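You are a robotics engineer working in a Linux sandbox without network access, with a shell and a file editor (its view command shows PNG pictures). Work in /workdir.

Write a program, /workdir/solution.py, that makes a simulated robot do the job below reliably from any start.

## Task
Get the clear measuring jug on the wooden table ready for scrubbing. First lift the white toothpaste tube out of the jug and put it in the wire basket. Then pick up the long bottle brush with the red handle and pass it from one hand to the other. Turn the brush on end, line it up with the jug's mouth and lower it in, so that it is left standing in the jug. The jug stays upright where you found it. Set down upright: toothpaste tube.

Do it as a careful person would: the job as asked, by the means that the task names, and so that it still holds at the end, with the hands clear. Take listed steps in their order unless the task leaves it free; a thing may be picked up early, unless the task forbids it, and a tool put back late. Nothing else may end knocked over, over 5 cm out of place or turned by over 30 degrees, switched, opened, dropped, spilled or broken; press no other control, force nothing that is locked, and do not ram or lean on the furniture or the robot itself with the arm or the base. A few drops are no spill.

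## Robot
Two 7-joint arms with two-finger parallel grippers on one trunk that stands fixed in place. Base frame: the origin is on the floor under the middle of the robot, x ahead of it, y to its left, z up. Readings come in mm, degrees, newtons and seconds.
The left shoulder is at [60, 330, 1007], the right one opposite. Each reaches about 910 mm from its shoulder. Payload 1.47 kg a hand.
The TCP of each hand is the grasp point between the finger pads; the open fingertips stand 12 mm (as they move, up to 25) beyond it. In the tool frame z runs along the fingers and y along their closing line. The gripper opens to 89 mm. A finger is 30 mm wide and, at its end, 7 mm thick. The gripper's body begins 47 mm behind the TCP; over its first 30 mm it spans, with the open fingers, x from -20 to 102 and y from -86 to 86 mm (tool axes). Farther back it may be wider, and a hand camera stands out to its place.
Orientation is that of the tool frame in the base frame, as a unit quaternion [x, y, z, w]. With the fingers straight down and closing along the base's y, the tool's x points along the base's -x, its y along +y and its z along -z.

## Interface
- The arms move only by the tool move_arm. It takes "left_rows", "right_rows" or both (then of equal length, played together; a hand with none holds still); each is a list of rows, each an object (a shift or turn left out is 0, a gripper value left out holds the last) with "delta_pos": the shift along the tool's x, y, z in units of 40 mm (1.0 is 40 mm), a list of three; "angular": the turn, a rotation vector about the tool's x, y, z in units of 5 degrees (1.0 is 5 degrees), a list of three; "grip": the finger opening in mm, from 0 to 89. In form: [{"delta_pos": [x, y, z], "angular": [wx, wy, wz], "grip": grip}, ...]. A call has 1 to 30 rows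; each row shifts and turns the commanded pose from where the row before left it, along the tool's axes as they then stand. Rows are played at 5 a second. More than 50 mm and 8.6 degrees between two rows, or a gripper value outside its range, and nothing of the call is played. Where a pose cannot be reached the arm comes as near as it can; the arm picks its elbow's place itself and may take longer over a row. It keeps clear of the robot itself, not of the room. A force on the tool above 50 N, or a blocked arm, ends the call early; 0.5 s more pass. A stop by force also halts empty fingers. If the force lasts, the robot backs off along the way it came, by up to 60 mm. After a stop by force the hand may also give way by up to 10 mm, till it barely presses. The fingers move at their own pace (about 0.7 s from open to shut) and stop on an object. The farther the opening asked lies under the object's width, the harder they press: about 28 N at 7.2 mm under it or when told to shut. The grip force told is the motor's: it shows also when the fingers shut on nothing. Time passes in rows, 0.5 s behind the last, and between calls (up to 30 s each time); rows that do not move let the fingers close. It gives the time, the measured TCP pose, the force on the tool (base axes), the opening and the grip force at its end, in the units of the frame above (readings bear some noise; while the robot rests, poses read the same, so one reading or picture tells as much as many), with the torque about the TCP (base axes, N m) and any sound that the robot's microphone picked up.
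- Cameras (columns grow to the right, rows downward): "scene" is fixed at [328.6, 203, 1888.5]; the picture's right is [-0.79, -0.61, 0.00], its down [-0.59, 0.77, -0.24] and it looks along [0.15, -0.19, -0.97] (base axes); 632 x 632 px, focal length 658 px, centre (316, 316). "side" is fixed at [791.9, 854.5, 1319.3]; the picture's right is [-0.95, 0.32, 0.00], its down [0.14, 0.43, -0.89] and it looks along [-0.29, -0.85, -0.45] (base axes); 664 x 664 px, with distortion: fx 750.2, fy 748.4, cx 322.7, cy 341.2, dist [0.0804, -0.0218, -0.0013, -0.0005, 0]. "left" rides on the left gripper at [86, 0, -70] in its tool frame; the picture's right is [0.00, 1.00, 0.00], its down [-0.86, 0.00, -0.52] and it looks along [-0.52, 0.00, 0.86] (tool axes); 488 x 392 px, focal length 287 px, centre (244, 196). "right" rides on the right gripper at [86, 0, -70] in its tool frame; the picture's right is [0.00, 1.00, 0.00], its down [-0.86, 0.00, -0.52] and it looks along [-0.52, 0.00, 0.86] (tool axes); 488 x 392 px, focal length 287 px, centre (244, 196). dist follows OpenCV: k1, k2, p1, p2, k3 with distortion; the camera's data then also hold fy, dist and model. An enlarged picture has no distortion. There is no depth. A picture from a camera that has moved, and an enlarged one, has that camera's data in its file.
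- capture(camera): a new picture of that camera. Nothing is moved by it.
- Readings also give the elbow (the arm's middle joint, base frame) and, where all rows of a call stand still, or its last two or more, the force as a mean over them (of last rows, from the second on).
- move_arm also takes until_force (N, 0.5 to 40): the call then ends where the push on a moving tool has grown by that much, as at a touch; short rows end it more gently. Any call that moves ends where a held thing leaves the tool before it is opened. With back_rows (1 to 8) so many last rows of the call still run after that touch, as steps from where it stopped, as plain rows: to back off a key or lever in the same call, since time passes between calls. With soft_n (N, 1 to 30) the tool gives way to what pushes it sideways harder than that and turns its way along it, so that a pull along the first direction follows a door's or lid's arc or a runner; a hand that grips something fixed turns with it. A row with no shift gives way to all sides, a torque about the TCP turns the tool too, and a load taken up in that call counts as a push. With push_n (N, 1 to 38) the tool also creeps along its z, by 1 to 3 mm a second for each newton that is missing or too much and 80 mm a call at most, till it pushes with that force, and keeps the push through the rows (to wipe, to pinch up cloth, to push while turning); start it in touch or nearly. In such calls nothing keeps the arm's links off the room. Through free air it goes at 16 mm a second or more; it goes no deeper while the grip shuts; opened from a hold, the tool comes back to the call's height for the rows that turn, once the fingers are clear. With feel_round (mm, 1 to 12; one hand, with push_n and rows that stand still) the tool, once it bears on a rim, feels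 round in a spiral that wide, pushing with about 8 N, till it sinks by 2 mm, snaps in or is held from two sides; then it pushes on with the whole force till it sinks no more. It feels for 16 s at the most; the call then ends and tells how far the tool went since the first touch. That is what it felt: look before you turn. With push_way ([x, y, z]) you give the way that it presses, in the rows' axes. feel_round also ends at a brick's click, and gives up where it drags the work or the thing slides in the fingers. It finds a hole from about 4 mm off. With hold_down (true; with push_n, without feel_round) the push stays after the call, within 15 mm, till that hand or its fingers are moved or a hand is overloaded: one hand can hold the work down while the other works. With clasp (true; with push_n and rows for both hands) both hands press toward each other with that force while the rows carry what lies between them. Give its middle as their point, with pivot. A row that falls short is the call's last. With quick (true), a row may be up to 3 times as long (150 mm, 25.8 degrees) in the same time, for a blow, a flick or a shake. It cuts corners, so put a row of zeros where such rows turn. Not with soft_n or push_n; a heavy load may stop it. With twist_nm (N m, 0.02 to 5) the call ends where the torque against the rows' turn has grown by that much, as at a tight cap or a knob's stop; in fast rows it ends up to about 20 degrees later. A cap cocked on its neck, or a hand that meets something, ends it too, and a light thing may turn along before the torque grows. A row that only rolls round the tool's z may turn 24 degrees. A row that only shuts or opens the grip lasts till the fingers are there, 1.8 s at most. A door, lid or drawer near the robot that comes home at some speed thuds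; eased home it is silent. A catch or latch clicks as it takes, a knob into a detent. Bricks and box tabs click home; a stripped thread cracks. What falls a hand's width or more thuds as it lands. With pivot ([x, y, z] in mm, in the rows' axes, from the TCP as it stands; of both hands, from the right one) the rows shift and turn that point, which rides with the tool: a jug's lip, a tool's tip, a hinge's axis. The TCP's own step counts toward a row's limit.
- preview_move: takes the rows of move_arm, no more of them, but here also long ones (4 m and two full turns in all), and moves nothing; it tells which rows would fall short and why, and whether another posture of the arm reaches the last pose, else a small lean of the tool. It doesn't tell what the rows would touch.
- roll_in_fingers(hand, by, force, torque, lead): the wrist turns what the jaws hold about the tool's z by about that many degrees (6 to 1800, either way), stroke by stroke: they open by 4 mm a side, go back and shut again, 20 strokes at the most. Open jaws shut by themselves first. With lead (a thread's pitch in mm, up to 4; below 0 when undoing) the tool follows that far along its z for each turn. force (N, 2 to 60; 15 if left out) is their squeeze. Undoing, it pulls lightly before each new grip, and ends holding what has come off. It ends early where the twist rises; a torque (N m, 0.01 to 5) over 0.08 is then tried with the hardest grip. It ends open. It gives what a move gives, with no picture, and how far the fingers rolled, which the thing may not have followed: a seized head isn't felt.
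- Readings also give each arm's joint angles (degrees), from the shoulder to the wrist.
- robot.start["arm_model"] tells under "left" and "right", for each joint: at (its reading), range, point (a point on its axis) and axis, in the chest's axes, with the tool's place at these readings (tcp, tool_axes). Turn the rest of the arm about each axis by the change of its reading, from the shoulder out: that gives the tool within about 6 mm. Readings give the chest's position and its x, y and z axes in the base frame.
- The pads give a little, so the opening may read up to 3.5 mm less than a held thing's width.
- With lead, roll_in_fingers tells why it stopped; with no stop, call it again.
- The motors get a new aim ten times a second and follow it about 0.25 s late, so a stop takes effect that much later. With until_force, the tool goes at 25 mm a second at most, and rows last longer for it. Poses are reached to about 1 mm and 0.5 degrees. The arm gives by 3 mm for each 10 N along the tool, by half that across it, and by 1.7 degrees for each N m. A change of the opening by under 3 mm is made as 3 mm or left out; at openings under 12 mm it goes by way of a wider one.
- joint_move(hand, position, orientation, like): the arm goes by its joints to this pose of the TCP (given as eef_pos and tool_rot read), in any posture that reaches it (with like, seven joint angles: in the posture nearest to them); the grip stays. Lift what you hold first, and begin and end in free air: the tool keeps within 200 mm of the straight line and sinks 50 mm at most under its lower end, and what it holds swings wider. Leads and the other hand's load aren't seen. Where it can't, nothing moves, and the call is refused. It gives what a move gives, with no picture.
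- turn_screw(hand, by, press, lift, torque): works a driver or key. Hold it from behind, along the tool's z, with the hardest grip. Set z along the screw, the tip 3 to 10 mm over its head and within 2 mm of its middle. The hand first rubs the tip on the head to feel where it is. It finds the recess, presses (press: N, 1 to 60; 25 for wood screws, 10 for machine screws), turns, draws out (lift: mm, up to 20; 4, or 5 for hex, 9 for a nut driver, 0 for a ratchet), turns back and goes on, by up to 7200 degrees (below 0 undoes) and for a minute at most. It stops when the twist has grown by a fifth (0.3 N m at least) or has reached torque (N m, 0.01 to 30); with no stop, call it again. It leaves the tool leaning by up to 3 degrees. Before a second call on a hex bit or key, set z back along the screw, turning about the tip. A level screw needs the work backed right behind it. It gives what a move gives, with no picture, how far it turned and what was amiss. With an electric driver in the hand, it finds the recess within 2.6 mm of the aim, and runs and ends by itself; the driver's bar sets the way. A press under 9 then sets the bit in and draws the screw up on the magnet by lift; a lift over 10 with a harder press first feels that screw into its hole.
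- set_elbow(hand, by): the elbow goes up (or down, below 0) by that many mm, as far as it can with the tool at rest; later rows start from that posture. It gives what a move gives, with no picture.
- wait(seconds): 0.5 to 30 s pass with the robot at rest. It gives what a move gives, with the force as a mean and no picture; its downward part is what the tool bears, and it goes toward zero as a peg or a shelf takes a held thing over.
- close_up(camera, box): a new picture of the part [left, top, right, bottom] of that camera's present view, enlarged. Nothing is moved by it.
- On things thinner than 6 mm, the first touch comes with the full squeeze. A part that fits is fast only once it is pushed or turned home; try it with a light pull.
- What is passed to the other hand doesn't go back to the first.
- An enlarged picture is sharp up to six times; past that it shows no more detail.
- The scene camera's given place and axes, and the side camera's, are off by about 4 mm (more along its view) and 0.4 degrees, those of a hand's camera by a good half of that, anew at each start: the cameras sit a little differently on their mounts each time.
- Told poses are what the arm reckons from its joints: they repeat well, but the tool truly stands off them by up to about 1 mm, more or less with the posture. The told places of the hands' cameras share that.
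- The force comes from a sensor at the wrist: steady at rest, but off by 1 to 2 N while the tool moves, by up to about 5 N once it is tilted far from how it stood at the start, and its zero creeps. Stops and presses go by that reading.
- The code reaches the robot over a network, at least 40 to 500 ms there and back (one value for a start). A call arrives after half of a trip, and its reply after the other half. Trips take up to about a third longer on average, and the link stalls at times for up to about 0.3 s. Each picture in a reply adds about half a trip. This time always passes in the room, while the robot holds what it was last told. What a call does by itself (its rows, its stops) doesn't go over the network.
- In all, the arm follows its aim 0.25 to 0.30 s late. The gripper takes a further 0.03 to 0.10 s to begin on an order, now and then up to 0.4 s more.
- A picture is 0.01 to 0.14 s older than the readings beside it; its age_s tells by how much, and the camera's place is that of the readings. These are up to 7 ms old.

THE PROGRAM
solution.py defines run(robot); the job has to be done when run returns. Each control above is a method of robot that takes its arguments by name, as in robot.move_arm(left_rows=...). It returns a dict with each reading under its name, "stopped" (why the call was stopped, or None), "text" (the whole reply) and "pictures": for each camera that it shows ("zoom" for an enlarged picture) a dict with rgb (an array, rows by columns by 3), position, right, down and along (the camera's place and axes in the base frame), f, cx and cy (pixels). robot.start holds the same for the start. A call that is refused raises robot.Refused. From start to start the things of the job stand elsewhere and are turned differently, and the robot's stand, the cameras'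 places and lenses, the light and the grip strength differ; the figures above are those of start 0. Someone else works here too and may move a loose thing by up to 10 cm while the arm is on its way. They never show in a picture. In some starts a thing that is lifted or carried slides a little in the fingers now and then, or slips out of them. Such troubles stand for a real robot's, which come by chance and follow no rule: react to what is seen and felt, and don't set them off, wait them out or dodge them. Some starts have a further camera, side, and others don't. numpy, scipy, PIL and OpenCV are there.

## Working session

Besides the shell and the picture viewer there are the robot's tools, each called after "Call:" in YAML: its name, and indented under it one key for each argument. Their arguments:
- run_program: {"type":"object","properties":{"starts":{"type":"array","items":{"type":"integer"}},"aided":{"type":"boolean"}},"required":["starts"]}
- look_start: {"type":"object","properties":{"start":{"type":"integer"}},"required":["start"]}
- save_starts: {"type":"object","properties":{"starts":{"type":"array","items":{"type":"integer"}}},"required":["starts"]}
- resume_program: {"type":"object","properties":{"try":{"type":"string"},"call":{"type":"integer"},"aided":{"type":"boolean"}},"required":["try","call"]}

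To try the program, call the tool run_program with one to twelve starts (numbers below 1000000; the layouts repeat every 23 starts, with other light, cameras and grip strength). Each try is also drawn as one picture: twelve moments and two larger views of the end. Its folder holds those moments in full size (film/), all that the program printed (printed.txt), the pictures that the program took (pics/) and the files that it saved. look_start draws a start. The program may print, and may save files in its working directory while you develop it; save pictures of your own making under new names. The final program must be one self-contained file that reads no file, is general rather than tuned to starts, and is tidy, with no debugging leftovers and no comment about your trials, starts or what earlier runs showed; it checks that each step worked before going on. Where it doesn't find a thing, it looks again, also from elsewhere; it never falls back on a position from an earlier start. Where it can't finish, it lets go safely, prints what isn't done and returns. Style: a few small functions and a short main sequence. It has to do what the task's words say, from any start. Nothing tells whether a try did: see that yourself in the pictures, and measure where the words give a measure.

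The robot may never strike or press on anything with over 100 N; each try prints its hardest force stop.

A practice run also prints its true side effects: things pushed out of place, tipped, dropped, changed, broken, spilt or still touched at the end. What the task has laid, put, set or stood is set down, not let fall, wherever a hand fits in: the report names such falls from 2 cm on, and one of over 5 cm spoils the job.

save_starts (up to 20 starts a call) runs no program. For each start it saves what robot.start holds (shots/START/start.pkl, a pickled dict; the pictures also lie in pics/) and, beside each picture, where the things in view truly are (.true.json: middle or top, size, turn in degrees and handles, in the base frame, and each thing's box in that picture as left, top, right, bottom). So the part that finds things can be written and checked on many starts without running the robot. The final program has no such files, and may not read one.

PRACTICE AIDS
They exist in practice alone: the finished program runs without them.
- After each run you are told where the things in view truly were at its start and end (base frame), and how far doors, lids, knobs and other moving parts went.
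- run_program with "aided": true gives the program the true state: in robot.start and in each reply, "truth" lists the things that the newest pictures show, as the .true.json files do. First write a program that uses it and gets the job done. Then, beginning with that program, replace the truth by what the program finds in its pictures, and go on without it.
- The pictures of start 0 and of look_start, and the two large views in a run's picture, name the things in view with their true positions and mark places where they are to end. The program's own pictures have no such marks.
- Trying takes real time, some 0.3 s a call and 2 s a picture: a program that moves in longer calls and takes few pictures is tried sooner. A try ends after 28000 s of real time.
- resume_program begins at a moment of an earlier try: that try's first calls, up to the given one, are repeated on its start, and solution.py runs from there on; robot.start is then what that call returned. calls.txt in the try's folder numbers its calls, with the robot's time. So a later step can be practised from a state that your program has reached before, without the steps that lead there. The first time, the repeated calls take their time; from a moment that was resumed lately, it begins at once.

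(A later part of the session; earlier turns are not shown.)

```bash
cd /workdir && cat dev/a_geom.py dev/b_arm.py
```

```text
"""Stand the toothpaste tube in the basket, then pass the brush over and stand it in the jug.

Lengths are in mm and angles in degrees, in the robot's base frame unless a name or note says otherwise.
"""
from collections import namedtuple
from contextlib import suppress
from itertools import product

import cv2
import numpy as np
from scipy.optimize import least_squares
from scipy.spatial.transform import Rotation

UP, LEVEL = np.array([0.0, 0.0, 1.0]), np.eye(3)
TABLE = 750.0
FLOOR, RIM = TABLE + 4, TABLE + 150  # of the jug and the basket

Pose = namedtuple("Pose", "p R")


class Trouble(Exception):
    """A step did not work."""


# ---------------------------------------------------------------- geometry

def unit(v):
    return v / np.linalg.norm(v, axis=-1, keepdims=True)


def heading(yaw):
    return np.array([np.cos(np.radians(yaw)), np.sin(np.radians(yaw)), 0.0])


def at(p, z):
    return np.array([p[0], p[1], z], float)


def gap(a, b):
    """Distance seen from above."""
    return np.hypot(*(a - b)[:2])


def frame(z, x):
    """Axes with z as given and x as near to the given x as it can be."""
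    z = unit(z)
    x = unit(x - (x @ z) * z)
    return np.column_stack([x, np.cross(z, x), z])


def aim(yaw, pitch):
    """Tool axes pointing along yaw and pitch degrees below level; the camera is on top up to a pitch of 90."""
    ahead, c, s = heading(yaw), np.cos(np.radians(pitch)), np.sin(np.radians(pitch))
    return frame(c * ahead - s * UP, s * ahead + c * UP)


def turn(A, B):
    """Angle between two sets of axes."""
    return np.degrees(np.arccos(np.clip((np.sum(A * B) - 1) / 2, -1, 1)))


def tilt(pose):
    return np.degrees(np.arccos(np.clip(pose.R[2, 2], -1, 1)))


def along(pose, distance):
    """The point that far along a pose's z axis."""
    return pose.p + distance * pose.R[:, 2]


def backed(pose, distance):
    return Pose(along(pose, -distance), pose.R)


def relative(base, pose):
    return Pose(base.R.T @ (pose.p - base.p), base.R.T @ pose.R)


def absolute(base, pose):
    return Pose(base.p + base.R @ pose.p, base.R @ pose.R)


# ---------------------------------------------------------------- arms

# held: the thing's pose in the tool frame; least: the opening under which it is gone;
# origin: the tool poses above and at the place it was lifted from, if it was lifted.
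Load = namedtuple("Load", "shape held least origin")

PARKED = {"left": Pose(np.array([430.0, 470.0, 1200.0]), aim(-20, 50)),
          "right": Pose(np.array([560.0, -200.0, 1150.0]), aim(15, 45))}


class Arm:
    def __init__(self, robot, side, readings, yielding=None):
        """yielding: the arm on this one's left, which makes way for it when empty."""
        self.robot, self.side, self.readings, self.yielding, self.load = robot, side, readings, yielding, None
        model, chest = robot.start["arm_model"][side], np.array(robot.start["chest position"])
        self.home, self.limits = np.array(model["at"]), np.array(model["range"])
        self.points, self.axes = np.array(model["point"]) + chest, unit(np.array(model["axis"]))
        self.tool = Pose(np.array(model["tcp"]) + chest, frame(*np.array(model["tool_axes"])[[2, 0]]))
        self.shoulder = self.points[0]

    def read(self, name):
        return np.array(self.readings[f"{self.side}_{name}"], float)

    def pose(self):
        return Pose(self.read("eef_pos"), Rotation.from_quat(self.read("tool_rot")).as_matrix())

    def bearing(self, p):
        return np.degrees(np.arctan2(p[1] - self.shoulder[1], p[0] - self.shoulder[0]))

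    def forward(self, q):
        """Tool pose at joint angles q, and how far the right elbow then stands out toward the wall."""
        R, t, joints = np.eye(3), np.zeros(3), []
        steps = Rotation.from_rotvec(self.axes * np.radians(q - self.home)[:, None]).as_matrix()
        for point, axis, step in zip(self.points, self.axes, steps):
            joints.append((R @ point + t, R @ axis))
            R, t = R @ step, R @ (point - step @ point) + t
        elbow, hinge = joints[3]
        out = (self.shoulder - elbow)[1] + 90 * abs(hinge[1]) + 50 if self.side == "right" else 0.0
        return Pose(R @ self.tool.p + t, R @ self.tool.R), out

    def posture(self, p, R):
        """Joint angles for a pose, with the elbow up and tucked in; None if it is out of reach."""
        near = self.read("joint angles")
        low, high = self.limits[:, 0] + 8, self.limits[:, 1] - 8
        low[3:6], high[4] = (35, -115, -75), 115

        def misfit(q):
            tool, out = self.forward(q)
            spin = Rotation.from_matrix(tool.R @ R.T).as_rotvec()
            return np.r_[tool.p - p, 250 * spin, 0.1 * max(0, out - 140), 0.03 * q[2], 0.03 * q[4], 0.01 * (q - near)]

        swing = -np.sign(self.shoulder[1]) * self.bearing(p - 200 * R[:, 2])
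        seeds = [near] + [[swing, 0, 0, 100, 0, 50, roll] for roll in (-120, 0, 120)]
        best = min((least_squares(misfit, np.clip(seed, low, high), bounds=(low, high), max_nfev=40, ftol=1e-4)
                    for seed in seeds), key=lambda result: result.cost)
        return best.x if np.linalg.norm(best.fun[:6]) < 2 and self.forward(best.x)[1] < 165 else None

    def call(self, control, **args):
        self.readings.update(getattr(self.robot, control)(**args))
        if self.load and not self.holds():
            raise Trouble(f"the {self.load.shape.name} slipped out of the {self.side} hand")
        if "blocked" in (self.readings["stopped"] or ""):
            raise Trouble(self.readings["stopped"])
        return self.readings["stopped"]

    def swing(self, p, R):
        """Move through free air, by the joints if the arm finds a way and else in a line."""
        if np.linalg.norm(self.pose().p - p) < 5 and turn(self.pose().R, R) < 2:
            return
        q = self.posture(p, R)
        if q is None:
            raise Trouble(f"the {self.side} hand cannot reach {np.round(p)}")
        other = self.yielding
        if other and not other.load and other.pose().p[1] < max(p[1], p[1] - 200 * R[1, 2]) + 190:
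            other.park()
        try:
            stopped = self.call("joint_move", hand=self.side, position=p.tolist(), like=q.tolist(),
                                orientation=Rotation.from_matrix(R).as_quat().tolist())
        except self.robot.Refused:
            return self.go(p, R)
        if stopped:
            raise Trouble(stopped)

    def park(self):
        self.swing(*PARKED[self.side])

    def line(self, p, R=None, step=25.0, **guards):
        """Move in a line, step mm to a row; tells why it was stopped, if it was."""
        start = self.pose()
        spin = np.zeros(3) if R is None else Rotation.from_matrix(start.R.T @ R).as_rotvec()
        n = int(max(np.linalg.norm(p - start.p) / step, np.degrees(np.linalg.norm(spin)) / 6)) + 1
        shift = start.R.T @ (p - start.p) / n
        rows = [{"delta_pos": (Rotation.from_rotvec(-spin * i / n).apply(shift) / 40).tolist(),
                 "angular": (np.degrees(spin) / n / 5).tolist()} for i in range(n)]
        for i in range(0, n, 30):
            stopped = self.call("move_arm", **{f"{self.side}_rows": rows[i:i + 30]}, **guards)
            if stopped:
                return stopped

    def go(self, p, R=None, step=25.0, **guards):
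        """A line that has to arrive."""
        stopped = self.line(p, R, step, **guards)
        if np.linalg.norm(self.pose().p - p) > (6 if stopped else 12):
            raise Trouble(stopped or f"the {self.side} hand fell short of {np.round(p)}")

    def grip(self, width):
        if abs(self.read("opening") - width) > 3:
            self.call("move_arm", **{f"{self.side}_rows": [{"grip": float(width)}]})

    def take(self, shape, pose, width, origin=None):
        """Close toward width on a thing, which the flat pads draw into the plane between them."""
        least, opened = width + 2, self.read("opening")
        self.grip(width)
        if not least < self.read("opening") < opened - 6:
            raise Trouble(f"the {self.side} hand did not get hold of the {shape.name}")
        held, flat = relative(self.pose(), pose), np.array([1, 0, 1])
        self.load = Load(shape, Pose(held.p * flat, frame(held.R[:, 2] * flat, held.R[:, 0])), least, origin)

    def holds(self):
        return self.load is not None and self.read("opening") > self.load.least

    def carried(self):
        return absolute(self.pose(), self.load.held)

    def holding(self, axis, ahead, station, place):
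        """Tool pose that points toward ahead and has the load along axis, with its point at station in place."""
        held = self.load.held
        R = frame(axis, ahead) @ frame(held.R[:, 2], UP).T
        return Pose(place - R @ along(held, station), R)

    def weight(self):
        self.call("wait", seconds=0.5)
        return -self.read("ft_force")[2]

    def set_down(self, lowest):
        """Lower the load till something bears it; tells whether that happened above the height lowest."""
        hanging = self.weight()
        for _ in range(4):
            touched = self.line(at(self.pose().p, lowest), step=4, until_force=2)
            if not touched or self.weight() < hanging - 0.5:
                break
        return bool(touched)

    def withdraw(self):
        """Open the fingers and take them away: straight up from among the things on the table, else backward."""
        self.load, tool, opening = None, self.pose(), self.read("opening")
        self.grip(np.clip(72, opening, opening + 45))
        self.line(at(tool.p, RIM + 100) if tool.p[2] < RIM + 80 else along(tool, -70), step=15)
```

```bash
cd /workdir && cat dev/c_see.py
```

```text
# ---------------------------------------------------------------- vision
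# A thing is modelled as groups of marks. A mark is a point on the thing that should show more of one colour
# measure than one or two points beside it. A point is (x, y, z) in the thing's own axes, z being up when it
# stands, plus two steps at right angles to z: one across the line of sight and one toward the camera.

Marks = namedtuple("Marks", "measure contrast weight inner outers")
Shape = namedtuple("Shape", "name middle radius needed marks")
Search = namedtuple("Search", "guess span axes")  # span: three shifts along and three turns about axes

SIDES = np.array([[-1], [1]])
CAMERA_PLAY = 4
RANDOM = np.random.default_rng(0)


def points(x=0, y=0, z=0, across=0, near=0):
    return np.stack(np.broadcast_arrays(x, y, z, across, near, 1.0), -1).reshape(-1, 6).astype(np.float32)


def marks(measure, contrast, weight, place, inner, *outers):
    return Marks(measure, contrast, weight, place(inner), [place(d) for d in outers])


def tube_section(z):
    """Half the tube's thickness and half its width at a height."""
    return np.interp(z, (60, 100, 140, 160), (18, 11, 2, 0.5)), np.interp(z, (55, 120, 160), (18, 25, 27.5))


def tube_shape():
    """Origin under the cap, the blue crimp along y."""
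    height, crimp = np.linspace(15, 150, 9), np.linspace(-22, 22, 5)
    thick, wide = tube_section(height)
    edge = lambda d: points(y=SIDES * (wide - thick), z=height, across=SIDES * (thick + d))
    body = lambda d: edge(d) if d else points(y=SIDES * (wide - thick) / 3, z=height, across=SIDES * thick / 3)
    top = lambda d: points(y=crimp, z=162.5 + d)
    ring = lambda z: points(z=z, across=np.linspace(-8, 8, 3), near=17)
    return Shape("toothpaste tube", 90, 110, 0.55, [
        marks("pale", 0.4, 1.5, edge, -2, 2), marks("pale", 0.4, 2.5, body, 0, 8),
        marks("pale", 0.4, 0.7, top, -12, 12), marks("blue", 0.3, 1.5, top, 0, -9, 9),
        marks("pale", 0.4, 0.7, ring, 4, -5), marks("blue", 0.1, 0.7, ring, 36, 18, 56)])


def jug_shape():
    """Origin in the middle of the foot."""
    turn, height = np.radians(np.arange(0, 360, 12)), np.linspace(20, 130, 6)
    rim = lambda d: points((58.5 + d) * np.cos(turn), (58.5 + d) * np.sin(turn), 144)
    wall = lambda d: points(z=height, across=SIDES * (50 + height / 16 + d))
    return Shape("jug", 90, 110, 0.4, [
        marks("pale", 0.1, 1.5, rim, 0, -4, 4), marks("blue", 0.2, 1, rim, -5, 5),
        marks("blue", 0.2, 0.5, wall, -2, 2), marks("blue", 0.2, 1, wall, -9, 9)])


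def basket_shape():
    """Origin in the middle of the foot, the long side along x."""
    long, short = 28.3 * np.arange(-4, 5), 28.3 * np.arange(-2.5, 3)

    def walls(heights, out=0, aside=0):
        z = np.reshape(heights, (-1, 1, 1))
        return np.vstack([points(long + aside, SIDES * (97 + z / 14 + out), z),
                          points(SIDES * (137.5 + z / 14 + out), short + aside, z)])

    rim, hoops = lambda d: walls(147, d, 7), lambda d: walls((3, 38, 75, 111), d, 7)
    ribs = lambda d: walls((20, 92, 130), 0, d)
    floor = lambda d: np.vstack([points(long + d, 57 * SIDES, 3), points(70 * SIDES, short + d, 3)])
    return Shape("basket", 90, 230, 0.25, [
        marks("wire", 0.07, 1, rim, 0, -8, 8), marks("wire", 0.07, 1.5, hoops, 0, -6, 6),
        marks("wire", 0.07, 1, ribs, 0, -7, 7), marks("wire", 0.07, 1, floor, 0, -7, 7),
        marks("mesh", 0.03, 0.5, rim, -22, 22)])


def brush_shape():
    """Origin in the middle of the handle, the bristles below it."""
    grip, ends = np.linspace(-50, 45, 7), np.array([-1, 1])
    handle = lambda d: points(z=grip, across=SIDES * (np.interp(grip, (-56, -30, 0), (7, 10, 11)) + d))
    end = lambda d: points(z=ends * (55.5 + d), across=3 * SIDES)
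    stem = lambda d: points(z=np.linspace(-140, -65, 6), across=d)
    head = lambda d: points(z=np.linspace(-260, -160, 8), across=SIDES * (26 + d))
    return Shape("brush", -100, 190, 0.5, [
        marks("red", 0.3, 1, handle, -2, 2), marks("red", 0.3, 2, handle, -7, 8),
        marks("red", 0.3, 0.5, end, -3, 3), marks("red", 0.3, 0.5, end, -14, 14),
        marks("line", 0.2, 1, stem, 0, -7, 7), marks("busy", 0.1, 2, head, -12, 12)])


TUBE, JUG, BASKET, BRUSH = tube_shape(), jug_shape(), basket_shape(), brush_shape()


def gripped(shape, station):
    """The shape without the marks that fingers hide at that height."""
    groups = [(group, np.abs(group.inner[:, 2] - station) > 28) for group in shape.marks]
    return shape._replace(marks=[group._replace(inner=group.inner[free], outers=[o[free] for o in group.outers])
                                 for group, free in groups if free.any()])


def measures(picture, pixel):
    """Log-colour images, whose differences depend on neither exposure nor colour cast. pixel: px per mm."""
    blur = lambda image, mm: cv2.GaussianBlur(image, (0, 0), max(0.6, mm * pixel))
    r, g, b = cv2.split(np.log(blur(picture["rgb"].astype(np.float32), 0.5) + 10))
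    size = 2 * int(5 * pixel) + 3
    wire = cv2.morphologyEx(2 * b - r, cv2.MORPH_TOPHAT, np.ones((size, size), np.uint8))
    detail = np.abs(g - np.log(cv2.medianBlur(picture["rgb"], size)[..., 1] + np.float32(10)))
    return {"pale": b, "blue": b - r, "red": r - g + 0.4 * (b - g),
            "line": blur(detail, 1), "busy": blur(np.minimum(detail, 0.4), 4),
            "wire": blur(wire, 1.5), "mesh": blur(np.minimum(wire, 0.5), 9)}


def lens(picture):
    """Matrix that takes an offset from the camera to pixel coordinates."""
    K = np.array([[picture["f"], 0, picture["cx"] - 0.5], [0, picture["f"], picture["cy"] - 0.5], [0, 0, 1]])
    return K @ np.array([picture["right"], picture["down"], picture["along"]])


def agreement(shape, picture, images, p, R):
    """How well the picture bears out each of many poses: about 0 for chance, 1 at best."""
    (x, y, z), sight = R.transpose(2, 0, 1), p - picture["position"]
    across = unit(np.cross(z, sight))
    y = np.where(np.sum(y * across, 1, keepdims=True) < 0, -y, y)
    view = (lens(picture) @ np.dstack([x, y, z, across, np.cross(z, across), sight])).astype(np.float32)

    def sample(measure, places):
        u, v, depth = (view[:, i] @ places.T for i in range(3))
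        depth = np.maximum(depth, 1)
        return cv2.remap(images[measure], u / depth, v / depth, cv2.INTER_LINEAR, borderValue=np.nan)

    total = 0
    for group in shape.marks:
        excess = sample(group.measure, group.inner) - np.max([sample(group.measure, o) for o in group.outers], 0)
        evidence = np.nan_to_num(np.tanh(excess / group.contrast))
        total += group.weight * np.maximum(evidence, -0.25 if len(group.outers) == 2 else -1).mean(1)
    return total / sum(group.weight for group in shape.marks)


def fit(shape, pictures, search):
    """The pose within the search that agrees best with the pictures, and that agreement."""
    guess, span, axes = search.guess, np.array(search.span, float), search.axes
    ranges = [max(np.linalg.norm(along(guess, shape.middle) - picture["position"]), 80) for picture in pictures]
    views = [(picture, measures(picture, picture["f"] / far)) for picture, far in zip(pictures, ranges)]
    count = int(np.clip(np.prod(1 + span / (3, 3, 3, 8, 8, 8)), 3000, 400000))
    span = np.r_[span, np.full(3, CAMERA_PLAY * (len(pictures) - 1))]  # two cameras are never quite agreed

    def poses(trials, share=0):
        turns = Rotation.from_euler("xyz", trials[:, 3:6], degrees=True).as_matrix()
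        return guess.p + trials[:, :3] @ axes.T + share * trials[:, 6:], axes @ turns @ (axes.T @ guess.R)

    def rate(trials):
        return np.concatenate([
            np.mean([agreement(shape, *view, *poses(part, share)) for view, share in zip(views, (1, -1))], 0)
            for part in np.array_split(trials, len(trials) // 5000 + 1)])

    trials = RANDOM.uniform(-span, span, (count, 9))
    scores = rate(trials)
    for keep, spread in zip((150, 90, 50, 25, 12, 6, 3, 2, 1), (12, 9, 6, 4, 3, 2, 1.5, 1, 0.5)):
        parents = trials[np.argsort(-scores)[:keep]]
        steps = RANDOM.normal(size=(keep, 6000 // (keep + 8), 9)) * np.minimum(spread, span / 2)
        steps *= RANDOM.uniform(0.1, 1, steps.shape)
        steps[:, 0] = 0
        children = np.clip(parents[:, None] + steps, -span, span)
        rated = rate(children.reshape(-1, 9)).reshape(keep, -1)
        trials, scores = children[np.arange(keep), rated.argmax(1)], rated.max(1)
    p, R = poses(trials)
    return Pose(p[0], R[0]), scores[0]


def enlarged(robot, camera, picture, centre, radius):
    """A close-up of a ball round centre, or the picture as it is where that would gain little."""
    u, v, depth = lens(picture) @ (centre - picture["position"])
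    height, width = picture["rgb"].shape[:2]
    half = max(radius * picture["f"] / max(depth, 1), 50)
    if depth < 1 or not (0 < u / depth < width and 0 < v / depth < height) or 2.4 * half > height:
        return picture
    left, top = np.clip(u / depth - half, 0, width - 2 * half), np.clip(v / depth - half, 0, height - 2 * half)
    box = [int(edge) for edge in (left, top, left + 2 * half, top + 2 * half)]
    return robot.close_up(camera=camera, box=box)["pictures"]["zoom"]


def spot(robot, shape, cameras, searches):
    """The pose of a thing in new pictures, or None where it is not clearly seen. The likeliest search is first."""
    pictures = [robot.capture(camera=camera)["pictures"][camera] for camera in cameras]
    best = -1
    for search in searches:
        pose, score = fit(shape, pictures, search) if best < 0.85 else (None, best)
        if score > best + 0.05:
            best, closer = score, Search(pose, np.minimum(search.span, 10), search.axes)
    middle = along(closer.guess, shape.middle)
    pose, score = fit(shape, [enlarged(robot, *view, middle, shape.radius) for view in zip(cameras, pictures)], closer)
    return pose if score >= shape.needed else None
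```

```bash
cd /workdir && cat dev/d_job.py
```

```text
# ---------------------------------------------------------------- looking for things

CRIMP, BRUSH_TIP, STEM, HANDLE = 150, -275, -85, 10  # heights along the tube and the brush
CRAMPED = 520  # with the hand nearer to the shoulder than this, the elbow swings out

# How things rest as a rule, and how the tube and the brush may rest after a fall:
# height of the origin, axes, and the leeway in height and about x, y and z.
USUAL = {TUBE.name: (FLOOR, LEVEL, (0, 0, 0, 90)), JUG.name: (TABLE, LEVEL, (0, 0, 0, 0)),
         BASKET.name: (TABLE, LEVEL, (0, 0, 0, 90)), BRUSH.name: (TABLE + 12, aim(180, 4.5), (0, 0, 0, 180))}
LEANING = {TUBE.name: (FLOOR + 8, LEVEL, (10, 60, 98, 90)), BRUSH.name: (FLOOR + 268, LEVEL, (15, 25, 25, 0))}


def stations(*rows):
    return [Pose(np.array(p, float), aim(yaw, pitch)) for p, yaw, pitch in rows]


VIEWS = {"left": stations(((480, 260, 1200), -5, 48), ((520, 130, 1170), -15, 55), ((620, 420, 1120), -55, 35),
                          ((450, 480, 1170), 0, 50), ((420, 220, 1080), -20, 30)),
         "right": stations(((520, -250, 1250), 5, 62), ((560, 20, 1170), 35, 50), ((480, -20, 1100), 10, 35),
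                           ((430, -130, 1100), -30, 40), ((620, -170, 1200), 30, 50))}


def search(resting, near, reach):
    height, R, leeway = resting
    return Search(Pose(at(near, height), R), (*reach, *leeway), LEVEL)


def shifted(pose):
    """Where someone may have pushed a thing."""
    return Search(pose, (130, 130, 0, 0, 0, 60), LEVEL)


class Cell:
    """The robot, and where things were last seen."""

    def __init__(self, robot):
        readings = dict(robot.start)
        self.robot, self.seen, self.passed = robot, {}, False
        self.left = Arm(robot, "left", readings)
        self.right = Arm(robot, "right", readings, self.left)

    def spot(self, shape, cameras, *searches):
        pose = spot(self.robot, shape, cameras, searches)
        if pose:
            self.seen[shape.name] = pose
        return pose

    def look(self, shape, arm, *searches):
        """Look with a hand's camera, and if that fails with the fixed one."""
        return self.spot(shape, [arm.side], *searches) or self.spot(shape, ["scene"], *searches)

    def look_over(self, shape, arm):
        """Look for a thing near where it was, if it was seen before, and on the whole table."""
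        areas = [(self.seen[shape.name].p, (130, 130))] if shape.name in self.seen else []
        return self.look(shape, arm, *[search(USUAL[shape.name], *area) for area in areas + [((650, 50), (330, 600))]])

    def find(self, shape, arm):
        """Look for a thing from one viewpoint after the other."""
        for view in VIEWS[arm.side]:
            arm.swing(*view)
            pose = self.look_over(shape, arm)
            if pose:
                return pose
        raise Trouble(f"the {shape.name} was not found")

    def watch(self, place):
        """Turn the left camera on a place and on what hangs over it."""
        self.left.grip(89)
        self.left.swing(at(place + 290 * heading(110), RIM + 240), aim(-70, -5))

    def study(self, shape, place):
        """How the tube or the brush stands or leans near a place, as both hand cameras see it."""
        distance, pitch = (100, 45) if shape is TUBE else (190, 15)
        yaw, distance = self.right.bearing(place), min(distance, gap(place, self.right.shoulder) - CRAMPED + 40)
        self.right.swing(at(place - distance * heading(yaw), RIM + 200), aim(yaw, pitch))
        self.watch(place)
        ways = [USUAL[shape.name]] * (shape is TUBE) + [LEANING[shape.name]]
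        return self.spot(shape._replace(needed=shape.needed + 0.1), ["left", "right"],
                         *[search(way, place, (170, 170)) for way in ways])

    def measure(self, arm):
        """See with the other hand's camera how the load sits in the fingers of arm."""
        tool, load = arm.pose(), arm.load
        visible = gripped(load.shape, -load.held.p @ load.held.R[:, 2])
        pose = self.spot(visible, ["left" if arm is self.right else "right"],
                         Search(arm.carried(), (35, 0, 45, 0, 25, 0), tool.R))
        if pose:
            arm.load = load._replace(held=relative(tool, pose))
        return pose

    def clearance(self, places):
        """Distance of each place from the walls of the jug and the basket, and from the room's wall behind that."""
        jug, basket = self.seen[JUG.name], self.seen[BASKET.name]
        beside = np.minimum(np.abs(np.hypot(*(places - jug.p).T[:2]) - 58),
                            np.abs(np.max(np.abs((places - basket.p) @ basket.R)[:, :2] - (146, 106), 1)))
        return np.minimum(np.hypot(beside, np.maximum(places[:, 2] - RIM, 0)),
                          places[:, 1] - min(basket.p[1] - 160, -480))


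# ---------------------------------------------------------------- picking up

# A way to hold a thing: the height on it, the fingers' slant toward its foot (over 90 with the camera on that
# side), their opening, and a cost.
Hold = namedtuple("Hold", "station slant opening cost")
Option = namedtuple("Option", "cost pose opening")


def hand(pose, opening):
    """The hand and the wrist behind and below it as balls: their centres and radii."""
    side = np.array([(0, opening / 2 + 5, 5, 15), (0, opening / 2 + 25, -45, 20), (0, 25, -95, 38)])
    balls = np.vstack([side, side * (1, -1, 1, 1), (0, 0, -150, 48), (0, 0, -210, 60), (86, 0, -75, 25),
                       (-55, 0, -125, 22)])
    wrist = pose.p + frame(pose.R[:, 2], -UP - 0.01) @ (76, 0, -247)
    return np.vstack([pose.p + balls[:, :3] @ pose.R.T, wrist]), np.r_[balls[:, 3], 75]


def choose(cell, arm, options, approach=False):
    """The reachable option that is best by its cost, the turn to it and the room at it and on the approach."""
    rated = []
    for option in options:
        centres, radii = hand(option.pose, option.opening)
        room = min(np.min(cell.clearance(centres - back * option.pose.R[:, 2]) - radii)
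                   for back in ((0, 40, 80, 120) if approach else (0,)))
        if room > -12 and np.min(centres[:, 2] - radii) > TABLE:
            rated.append((option.cost + 0.08 * turn(arm.pose().R, option.pose.R) + 50 * np.exp(-room / 22), option))
    for _, option in sorted(rated, key=lambda pair: pair[0])[:80]:
        poses = [option.pose, backed(option.pose, stand_off(option.pose))] if approach else [option.pose]
        if all(arm.posture(*pose) is not None for pose in poses):
            return option
    raise Trouble(f"the {arm.side} hand has no way to get there")


def stand_off(grip):
    """How far back from a grip the hand is clear of everything on the table."""
    return np.clip((RIM + 70 - grip.p[2]) / -grip.R[2, 2], 115, 270)


def grips(thing, holds, flatness):
    """Options all round a thing, with the fingertips clear of the table and, best, square to its flat sides."""
    for hold, roll in product(holds, range(0, 360, 15)):
        p, R = along(thing, hold.station), thing.R @ aim(roll, hold.slant)
        extent = np.abs(R[2]) * (15, hold.opening / 2 + 5, 24)
        if R[2, 2] < -0.1 and p[2] > TABLE + 8 + extent[1]:
            lift = max(0, TABLE + 3 + extent.sum() - p[2])
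            skew = abs(np.sin(np.radians(2 * roll))) + 0.3 * abs(np.sin(np.radians(roll)))
            cost = hold.cost + 30 * np.hypot(*R[:2, 2]) + skew * flatness(hold.station)
            yield Option(cost, Pose(p + lift / R[2, 2] * R[:, 2], R), hold.opening)


def close_in(cell, arm, shape, holds, flatness):
    """Bring the open fingers round a thing, seeing it anew on the way; gives its pose."""
    for _ in range(3):
        thing = cell.seen[shape.name]
        _, grip, opening = choose(cell, arm, grips(thing, holds, flatness), approach=True)
        own = relative(thing, grip)
        for move, back in ((arm.swing, stand_off(grip)), (arm.go, 50)):
            move(*backed(grip, back))
            arm.grip(opening)
            thing = cell.look(shape, arm, shifted(thing))
            if not thing:
                raise Trouble(f"the {shape.name} is no longer where it was")
            aimed, grip = grip, absolute(thing, own)
            if gap(aimed.p, grip.p) > 15 or turn(aimed.R, grip.R) > 12:
                arm.go(*backed(aimed, stand_off(aimed)))
                break
        else:
            arm.go(*grip, step=5, until_force=5)
            return thing
    raise Trouble(f"the {shape.name} does not stay in one place")


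def lift(arm, shape, thing, width, height):
    """Take hold and rise straight up to a height, turning about the vertical where the reach demands it."""
    tool = arm.pose()
    poses = (Pose(at(tool.p, height), frame(UP, heading(yaw)) @ tool.R) for yaw in (0, 15, -15, 30, -30, 45, -45))
    above = next((pose for pose in poses if arm.posture(*pose) is not None), backed(tool, stand_off(tool)))
    arm.take(shape, thing, width, (above, tool))
    arm.go(*above, step=20)


# ---------------------------------------------------------------- the tube

UPRIGHT_TUBE = [Hold(CRIMP, 35, 72, 0)]
FALLEN_TUBE = [Hold(155, 35, 72, 0), Hold(130, 45, 72, 0), Hold(110, 45, 72, 10), Hold(130, 135, 72, 5),
               Hold(110, 135, 72, 5), Hold(90, 135, 72, 10), Hold(75, 130, 72, 20)]


def find_tube(cell):
    """Study the place where the tube was seen or lost, and then one part of the table after the other."""
    hint = cell.seen.get(TUBE.name) or cell.look_over(TUBE, cell.right)
    for place in ([hint.p] if hint else []) + [(700, 100), (620, -100), (600, -330), (650, 280)]:
        with suppress(Trouble):
            tube = cell.study(TUBE, at(place, TABLE))
            if tube:
                return tube
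    raise Trouble("the toothpaste tube was not found")


def lift_tube(cell, tube):
    arm, upright = cell.right, tilt(tube) < 8
    if upright:
        cell.seen[TUBE.name] = Pose(at(tube.p, FLOOR), frame(UP, tube.R[:, 0]))
    tube = close_in(cell, arm, TUBE, UPRIGHT_TUBE if upright else FALLEN_TUBE,
                    lambda station: -1.5 * np.subtract(*tube_section(station)))
    edgewise = upright and abs(arm.pose().R[:, 1] @ tube.R[:, 1]) > 0.9
    length = np.linalg.norm(arm.pose().p - tube.p)
    lift(arm, TUBE, tube, 49 if edgewise else 0, RIM + 42 + length)
    if cell.measure(arm) and np.linalg.norm(arm.load.held.p) > CRIMP + 25:
        raise Trouble("the tube has slid down in the fingers")


def basket_places(arm, basket):
    """Options for standing the tube near the basket's middle."""
    for x, y, swerve in product(range(-60, 61, 15), range(-45, 46, 15), range(-30, 31, 15)):
        place = at(basket.p + basket.R @ (x, y, 0), FLOOR)
        cost = 0.3 * gap(place, basket.p) + 0.3 * max(0, CRAMPED - gap(place, arm.shoulder)) + abs(swerve)
        yield Option(cost, arm.holding(UP, heading(arm.bearing(place) + swerve), 0, place), 72)


def set_tube_in_basket(cell):
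    arm = cell.right
    for _ in range(4):
        aimed = cell.seen[BASKET.name]
        p, R = choose(cell, arm, basket_places(arm, aimed)).pose
        arm.swing(p + (RIM + 42 - FLOOR) * UP, R)
        cell.watch(aimed.p)
        basket = cell.spot(BASKET, ["left", "right"], Search(aimed, (6, 6, 0, 0, 0, 2), LEVEL), shifted(aimed))
        cell.measure(arm)
        if basket and gap(basket.p, aimed.p) < 20 and tilt(arm.carried()) < 5:
            break
    else:
        raise Trouble("the tube could not be lined up over the basket")
    bottom = arm.pose().p[2] - along(arm.carried(), 0)[2] + FLOOR
    if not arm.set_down(bottom - 25) or arm.pose().p[2] > bottom + 20:
        raise Trouble("the tube did not come to rest on the basket's floor")
    cell.seen[TUBE.name] = arm.carried()
    arm.withdraw()


def move_tube(cell):
    cell.left.park()
    cell.find(BASKET, cell.right)
    tube = find_tube(cell)
    cell.seen.setdefault(JUG.name, Pose(at(tube.p, TABLE), LEVEL))
    lift_tube(cell, tube)
    set_tube_in_basket(cell)
    tube = find_tube(cell)
    if tilt(tube) > 10 or np.any(np.abs(relative(cell.seen[BASKET.name], tube).p[:2]) > (130, 90)):
        raise Trouble("the tube is not standing upright in the basket")


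# ---------------------------------------------------------------- the brush

BRUSH_HOLDS = {"left": [Hold(STEM, slant, 34, 0) for slant in (0, -17, 163, 180, 197)],
               "right": [Hold(HANDLE, 15, 45, 0), Hold(HANDLE, 30, 45, 0), Hold(STEM, 25, 22, 15)]}
MEETING, TURNING = np.array([560.0, 165.0, 1020.0]), np.array([680.0, 0.0, 1222.0])
CROSSWISE = heading(-70)  # the way the handle points while the brush is carried level


def lift_brush(cell, arm):
    brush = close_in(cell, arm, BRUSH, BRUSH_HOLDS[arm.side], lambda station: 0)
    lift(arm, BRUSH, brush, 0, arm.pose().p[2] + 210)


def receiving(brush):
    """Pose of the right hand round the handle of a level brush."""
    axis = brush.R[:, 2]
    return Pose(along(brush, HANDLE), frame(np.cross(UP, axis) - 0.27 * axis - 0.2 * UP, axis))


def pass_brush(cell):
    left, right = cell.left, cell.right
    right.grip(55)
    left.swing(*left.holding(CROSSWISE, 0.36 * np.cross(CROSSWISE, UP) - UP, STEM, MEETING))
    right.swing(*backed(receiving(left.carried()), 110))
    brush = cell.measure(left)
    if not brush:
        raise Trouble("the brush was not seen in the left hand")
    grip = receiving(brush)
    right.go(*backed(grip, 50))
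    right.go(*backed(grip, 2), step=12)
    right.take(BRUSH, brush, 0)
    cell.passed = True
    left.withdraw()


def fetch_brush(cell):
    """Get the brush into the right hand: by way of the left, or directly once it has been passed."""
    left, right = cell.left, cell.right
    right.park()
    jug = cell.find(JUG, left)
    if cell.passed:
        standing = cell.study(BRUSH, jug.p)
        left.park()
        if not standing:
            cell.find(BRUSH, right)
        lift_brush(cell, right)
    else:
        cell.find(BRUSH, left)
        lift_brush(cell, left)
        pass_brush(cell)
        left.park()


def turn_on_end(arm):
    """Raise the level brush high above the table and roll it bristles down."""
    yaw = arm.bearing(TURNING)
    if tilt(arm.carried()) > 40:
        arm.swing(TURNING, frame(heading(yaw), heading(yaw - 90)))
        arm.swing(TURNING, frame(heading(yaw), UP))


def in_jug(cell, brush, within):
    return brush and max(gap(along(brush, s), cell.seen[JUG.name].p) for s in (-150, BRUSH_TIP)) < within


def lower_brush(cell):
    """Line the brush up with the jug's mouth and lower it to the floor; tells whether it got there."""
    arm, jug = cell.right, cell.seen[JUG.name]
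    arm.go(*arm.holding(UP, heading(arm.bearing(jug.p)), BRUSH_TIP, at(jug.p, RIM + 30)), step=20)
    cell.watch(jug.p)
    if not (cell.look(JUG, cell.left, shifted(jug)) and in_jug(cell, cell.measure(arm), 8)):
        return False
    bottom = arm.pose().p[2] - along(arm.carried(), BRUSH_TIP)[2] + FLOOR
    return arm.set_down(bottom - 20) and arm.pose().p[2] < bottom + 40


def move_brush(cell):
    fetch_brush(cell)
    turn_on_end(cell.right)
    if not any(lower_brush(cell) for _ in range(6)):
        raise Trouble("the brush could not be lowered into the jug")
    cell.right.withdraw()
    if not any(in_jug(cell, cell.study(BRUSH, cell.seen[JUG.name].p), 55) for _ in range(2)):
        raise Trouble("the brush was not seen standing in the jug")


# ---------------------------------------------------------------- the job

def table_place(cell, arm):
    """Tool poses above and at a free place for the brush, between the robot and the jug."""
    options = (Option(0.2 * abs(x - 560), arm.holding(CROSSWISE, lean * heading(20) - UP, 0, at((x, y), TABLE + 30)), 45)
               for x, y, lean in product((520, 560, 600), range(80, 241, 40), (0, 0.3, 0.6)))
    rest = choose(cell, arm, options).pose
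    return Pose(rest.p + 240 * UP, rest.R), rest


def let_go(cell, arm):
    """Set down whatever the arm holds and take it out of the way."""
    with suppress(Trouble):
        if arm.holds():
            above, rest = arm.load.origin or table_place(cell, arm)
            arm.swing(*above)
            arm.go(rest.p + 50 * UP, rest.R)
    with suppress(Trouble):
        if arm.holds():
            arm.set_down(TABLE + 12)
    if arm.load:
        cell.seen[arm.load.shape.name] = arm.carried()
    with suppress(Trouble):
        arm.withdraw()
        arm.park()


def attempt(cell, step, tries=6):
    for _ in range(tries):
        try:
            step(cell)
            return True
        except Trouble as trouble:
            print(f"{step.__name__}: {trouble}")
            for arm in sorted((cell.right, cell.left), key=Arm.holds):
                let_go(cell, arm)
    return False


def run(robot):
    cell = Cell(robot)
    if not attempt(cell, move_tube):
        print("Not done: the tube is not standing in the basket, and the brush is not in the jug.")
    elif not attempt(cell, move_brush):
        print("Not done: the brush is not standing in the jug.")
    else:
        print("Done.")
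```

```bash
cd /workdir && cat dev/z_dev.py build.sh ed.py rv.py lg.sh sm.sh; cat dev/x1.py; ls; ls runs | tail -30
```

```text
# ================================================================ DEV HOOKS
import pickle, sys, time, traceback
np.set_printoptions(precision=1, suppress=True, linewidth=250)
LOG = open('log.txt', 'w')
def log(*a): print(*a, file=LOG, flush=True)
TRUTH, RECORDS, FRESH, SHOTS, CELL = {}, [], set(), [], []
class Spy:
    def __init__(s, robot): s.r = robot; s.start = robot.start; s.Refused = robot.Refused; s.note(robot.start); s.t = 0
    def note(s, r):
        for t in r.get('truth') or []: TRUTH[t['name']] = t; FRESH.add(t['name'])
    def __getattr__(s, name):
        def f(**a):
            try: r = getattr(s.r, name)(**a)
            except s.Refused as e:
                log('REFUSED', name, a.get('hand'), np.array(a.get('position', 0)), e); raise
            s.t = r.get('time_s', s.t)
            if name in ('capture', 'close_up'):
                s.note(r); SHOTS.append((name, a['camera'], list(r['pictures'].values())[0]))
            return r
        return f
_call = Arm.call
def call(self, control, **args):
    q0 = self.read('joint angles')
    try: return _call(self, control, **args)
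    finally:
        r = self.readings; z = self.pose().R[:, 2]
        log(control[:4], self.side[0].upper(), 't%.0f' % r['time_s'], self.read('eef_pos').round().astype(int), 'y%.0f p%.0f' % (np.degrees(np.arctan2(z[1], z[0])), -np.degrees(np.arcsin(np.clip(z[2], -1, 1)))), 'F', self.read('ft_force'), 'op', self.read('opening'), self.read('finger_force'), 'q', self.read('joint angles').round().astype(int), 'out%.0f' % max(self.forward(q0 + s * (self.read('joint angles') - q0))[1] for s in (0.25, 0.5, 0.75, 1)), (r['stopped'] or '')[:80],
            [l[:140] for l in r.get('text', '').split('\n') if ': [' not in l and not l.startswith(('time_s', 'left_', 'right_', 'stopped', 'stops so far', 'hardest press'))] or '')
Arm.call = call
def true_pose(name):
    """pose, comparison point (own z), tilt, key"""
    Rz = lambda a: frame(UP, heading(a))
    if name == TUBE.name: t = TRUTH[name]; return Pose(at(t['centre'], t['centre'][2] - 82.5), Rz(t['yaw'] + 90)), 82.5, t['tilt'], name
    if name == JUG.name: t = TRUTH['measuring jug']; return Pose(at(np.array(t['centre']) - 15 * heading(t['yaw']), 750), np.eye(3)), 0, t['tilt'], 'measuring jug'
    if name == BASKET.name: t = TRUTH['basket']; return Pose(at(t['top'], 750), Rz(t['yaw'])), 0, 0, 'basket'
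    b = TRUTH['bottle brush']; h = np.array(b['handles'][0]); P = Pose(h, frame(h - np.array(b['centre']), np.array([0.3, 0.5, 0.8])))
    return P, 0, tilt(P), 'bottle brush'
_spot, _fit, SCORES = spot, fit, []
def fit(*a):
    r = _fit(*a); SCORES.append(r); return r
def spot(robot, shape, cameras, searches):
    SHOTS.clear(); SCORES.clear(); FRESH.clear()
    for c in EXTRA.get(shape.name, ()):
        if c not in cameras: robot.capture(camera=c)
    pose = _spot(robot, shape, cameras, searches)
    est, score = SCORES[-1]
    msg = 'SPOT#%d %s %s t%.0f %s %s p %s tilt %.0f' % (len(RECORDS), shape.name[-5:], '+'.join(cameras), robot.t, '/'.join('%.2f' % s[1] for s in SCORES), 'ok' if pose else 'NONE', est.p.round().astype(int), tilt(est))
    true = None
    try: true, s, tl, key = true_pose(shape.name)
    except KeyError: pass
    if true:
        err = along(est, s) - along(true, s)
        ang = np.degrees(np.arccos(np.clip(est.R[:, 2] @ true.R[:, 2] if shape.name == 'brush' else abs(est.R[:, 0] @ true.R[:, 0]), -1, 1))) * (shape.name != 'jug') * (tl < 8 or shape.name == 'brush')
        msg += ' (true %.0f) err %s %.0fdeg%s' % (tl, err.round().astype(int), ang, '' if key in FRESH else ' (stale)')
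        if pose and key in FRESH and (np.linalg.norm(err) > (25 if 'scene' in cameras or shape is BASKET else 12) or ang > 15 or abs(tl - tilt(est)) > 12): msg += ' WRONG'
    log(msg)
    RECORDS.append(dict(shape=shape.name, cameras=list(cameras), searches=[(tuple(q.guess), q.span, q.axes) for q in searches], est=tuple(est), score=score, t=robot.t, ok=bool(pose),
                        true=true and tuple(true), fresh=bool(true) and key in FRESH, truth=dict(TRUTH),
                        shots=[(n, c, {k: (cv2.imencode('.png', v)[1] if k == 'rgb' else v) for k, v in p.items()}) for n, c, p in SHOTS]))
    return pose
_choose = choose
def choose(cell, arm, options, approach=False):
    t = time.time(); o = _choose(cell, arm, options, approach)
    c, r = hand(o.pose, o.opening); room = np.min(cell.clearance(c) - r)
    log('CHOSE cost %.0f room %.0f' % (o.cost, room), o.pose.p.round(), 'z', 100 * o.pose.R[:, 2], 'x', 100 * o.pose.R[:, 0], '%.1fs' % (time.time() - t)); return o
_print = print
def print(*a, **k):
    _print(*a, **k)
    if 'file' not in k: _print('PRINT', *a, file=LOG, flush=True)
EXTRA = {}
_run = run
def run(robot):
    try: _run(Spy(robot))
    except Exception: print('CRASH', traceback.format_exc()[-700:])
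    pickle.dump(RECORDS, open('records.pkl', 'wb'))
#!/bin/bash
# build.sh [dev|final] [extra dev file]
cd /workdir
cat dev/a_geom.py dev/b_arm.py dev/c_see.py dev/d_job.py > solution.py
[ "$1" != final ] && cat dev/z_dev.py >> solution.py
[ -n "$2" ] && cat "$2" >> solution.py
python3 -c "import solution" 
class Ed:
    def __init__(s,f): s.f='/workdir/dev/'+f; s.s=open(s.f).read()
    def sub(s,a,b):
        assert s.s.count(a)==1,(s.s.count(a),a)
        s.s=s.s.replace(a,b); s.save(); return s
    def between(s,a,b,new):
        i=s.s.index(a); j=s.s.index(b,i+1); s.s=s.s[:i]+new+s.s[j:]; s.save(); return s
    def save(s): open(s.f,'w').write(s.s)
import sys,time,pickle,glob
exec(open('dev/a_geom.py').read()+open('dev/c_see.py').read())
from mont import mont
np.set_printoptions(precision=1,suppress=True,linewidth=200)
SH={s.name:s for s in (TUBE,JUG,BASKET,BRUSH)}
I=np.eye(3)
def records(run):
    out=pickle.load(open(f'{run}/records.pkl','rb'))
    for i,r in enumerate(out):
        r['id']=f"{run.split('/')[-1]}#{i}"
        old='searches' not in r
        for k in ('guess','est','true'):
            if r.get(k) is not None:
                p,R=r[k]
                if old and r['shape']=='brush': R=R@np.array([[0,0,-1],[0,1,0],[1,0,0.]])
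                r[k]=Pose(p,R)
        r['searches']=[Search(r['guess'],r['span'],r['axes'])] if old else [Search(Pose(*g),s,a) for g,s,a in r['searches']]
    return out
def pic(shot):
    p=dict(shot[2]);p['rgb']=cv2.imdecode(p['rgb'],1)
    for k in ('position','right','down','along'): p[k]=np.array(p[k],float)
    return p
def pics(r,camera,kind='capture'):
    c=[s for s in r['shots'] if s[1]==camera and (s[0]==kind or kind=='last')]
    return pic(c[-1]) if c else None
def overlay(shape,picture,pose,scale=1,im=None):
    if im is None: im=cv2.resize(picture['rgb'][:,:,::-1].copy(),None,fx=scale,fy=scale,interpolation=cv2.INTER_CUBIC)
    if pose is None: return im
    p,R=pose;sight=p-picture['position'];x,y,z=R.T;a=unit(np.cross(z,sight))
    V=lens(picture)@np.column_stack([x,y*np.sign(y@a),z,a,np.cross(z,a),sight])
    for g in shape.marks:
        u=g.inner@V.T
        for a in u[u[:,2]>1]: cv2.circle(im,tuple(int(round(v)) for v in np.clip((a[:2]/a[2]+0.5)*scale-0.5,-99,9999)),1,(0,255,0),-1)
    return im
def small(im): return cv2.resize(im,None,fx=392/im.shape[0],fy=392/im.shape[0],interpolation=cv2.INTER_AREA) if im.shape[0]>392 else im
def show(recs,cols=4,scale=0.85,which='est',last=False):
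    ims,labs=[],[]
    for r in recs:
        for s in (r['shots'][-len(r['cameras']):] if last else r['shots']):
            ims.append(small(overlay(SH[r['shape']],pic(s),r.get(which))));labs.append('%s %s %.2f'%(r['id'],s[1],r['score']))
    mont(ims,cols,'v/a.png',scale,labs)
def tilt(pose): return np.degrees(np.arccos(np.clip(pose.R[2,2],-1,1)))
def two(shape,r,cams,search):
    a,sa=fit(shape,[pics(r,c) for c in cams],search)
    b,sb=fit(shape,[pics(r,c,'last') for c in cams],Search(a,np.minimum(search.span,10),search.axes))
    return a,sa,b,sb
if __name__=='__main__':
    R=records(sys.argv[1]);show([R[int(i)] for i in sys.argv[2:]])
#!/bin/bash
# lg.sh run : compact log
sed -E "s/ q \[[^]]*\]//; s/\['stops so far[^]]*\]//; s/ F \[ */ F[/; s/  +/ /g; s/\[ /[/g" runs/$1*/log.txt | cut -c1-${2:-200}
#!/bin/bash
# sm.sh run-prefix : what is out of the ordinary in each try
for d in runs/$1*; do echo "== $d $(grep -oE ' t[0-9]+ ' $d/log.txt | tail -1)"; grep -E "WRONG|PRINT|REFUSED|CRASH|leant|out of reach|passed its limit|thud|sound|left the tool|NONE|out1[6-9][0-9]|out2[0-9][0-9]" $d/log.txt | grep -v "^SPOT#1  tube right" | sed -E "s/ F \[[^]]*\]//; s/  +/ /g; s/\[ /[/g" | cut -c1-${2:-190}; done

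def _run(robot):
    cell = Cell(robot); arm = cell.right
    cell.left.park()
    for x, y in ((510,-130),(560,-130),(620,-110),(510,-230),(560,-220),(620,-220),(510,-290),(570,-290),(570,-340),(620,-330),(660,-270),(560,-400),(660,-390)):
        p = np.array([x, y, 1092.]); R = aim(arm.bearing(p), 35)
        arm.swing(np.array([730, 100, 1092.]), aim(0, 35))
        log('--', x, y, arm.posture(p, R))
        try:
            arm.swing(p, R)
            for z in (1040, 990, 940, 1000): arm.go(at(p, z))
        except Trouble as t: log('TROUBLE', t)
build.sh
dev
ed.py
ev.sh
fake.py
kin.py
lg.sh
log.txt
mont.py
old
pics
runs
rv.py
shots
sm.sh
solution.py
start0
t1.py
t10.py
t11.py
t2.py
t3.py
t4.py
t5.py
t6.py
t7.py
t8.py
t9.py
tab.py
tv.py
util.py
v
017_start1
017_start10
017_start2
017_start3
017_start6
017_start7
017_start9
018_start3
019_start3
020_start0
020_start13
020_start2
020_start7
021_start1
021_start11
021_start12
021_start4
021_start5
021_start6
021_start8
021_start9
022_start11
023_start10
023_start11
023_start12
023_start13
023_start14
023_start17
023_start4
023_start6
```

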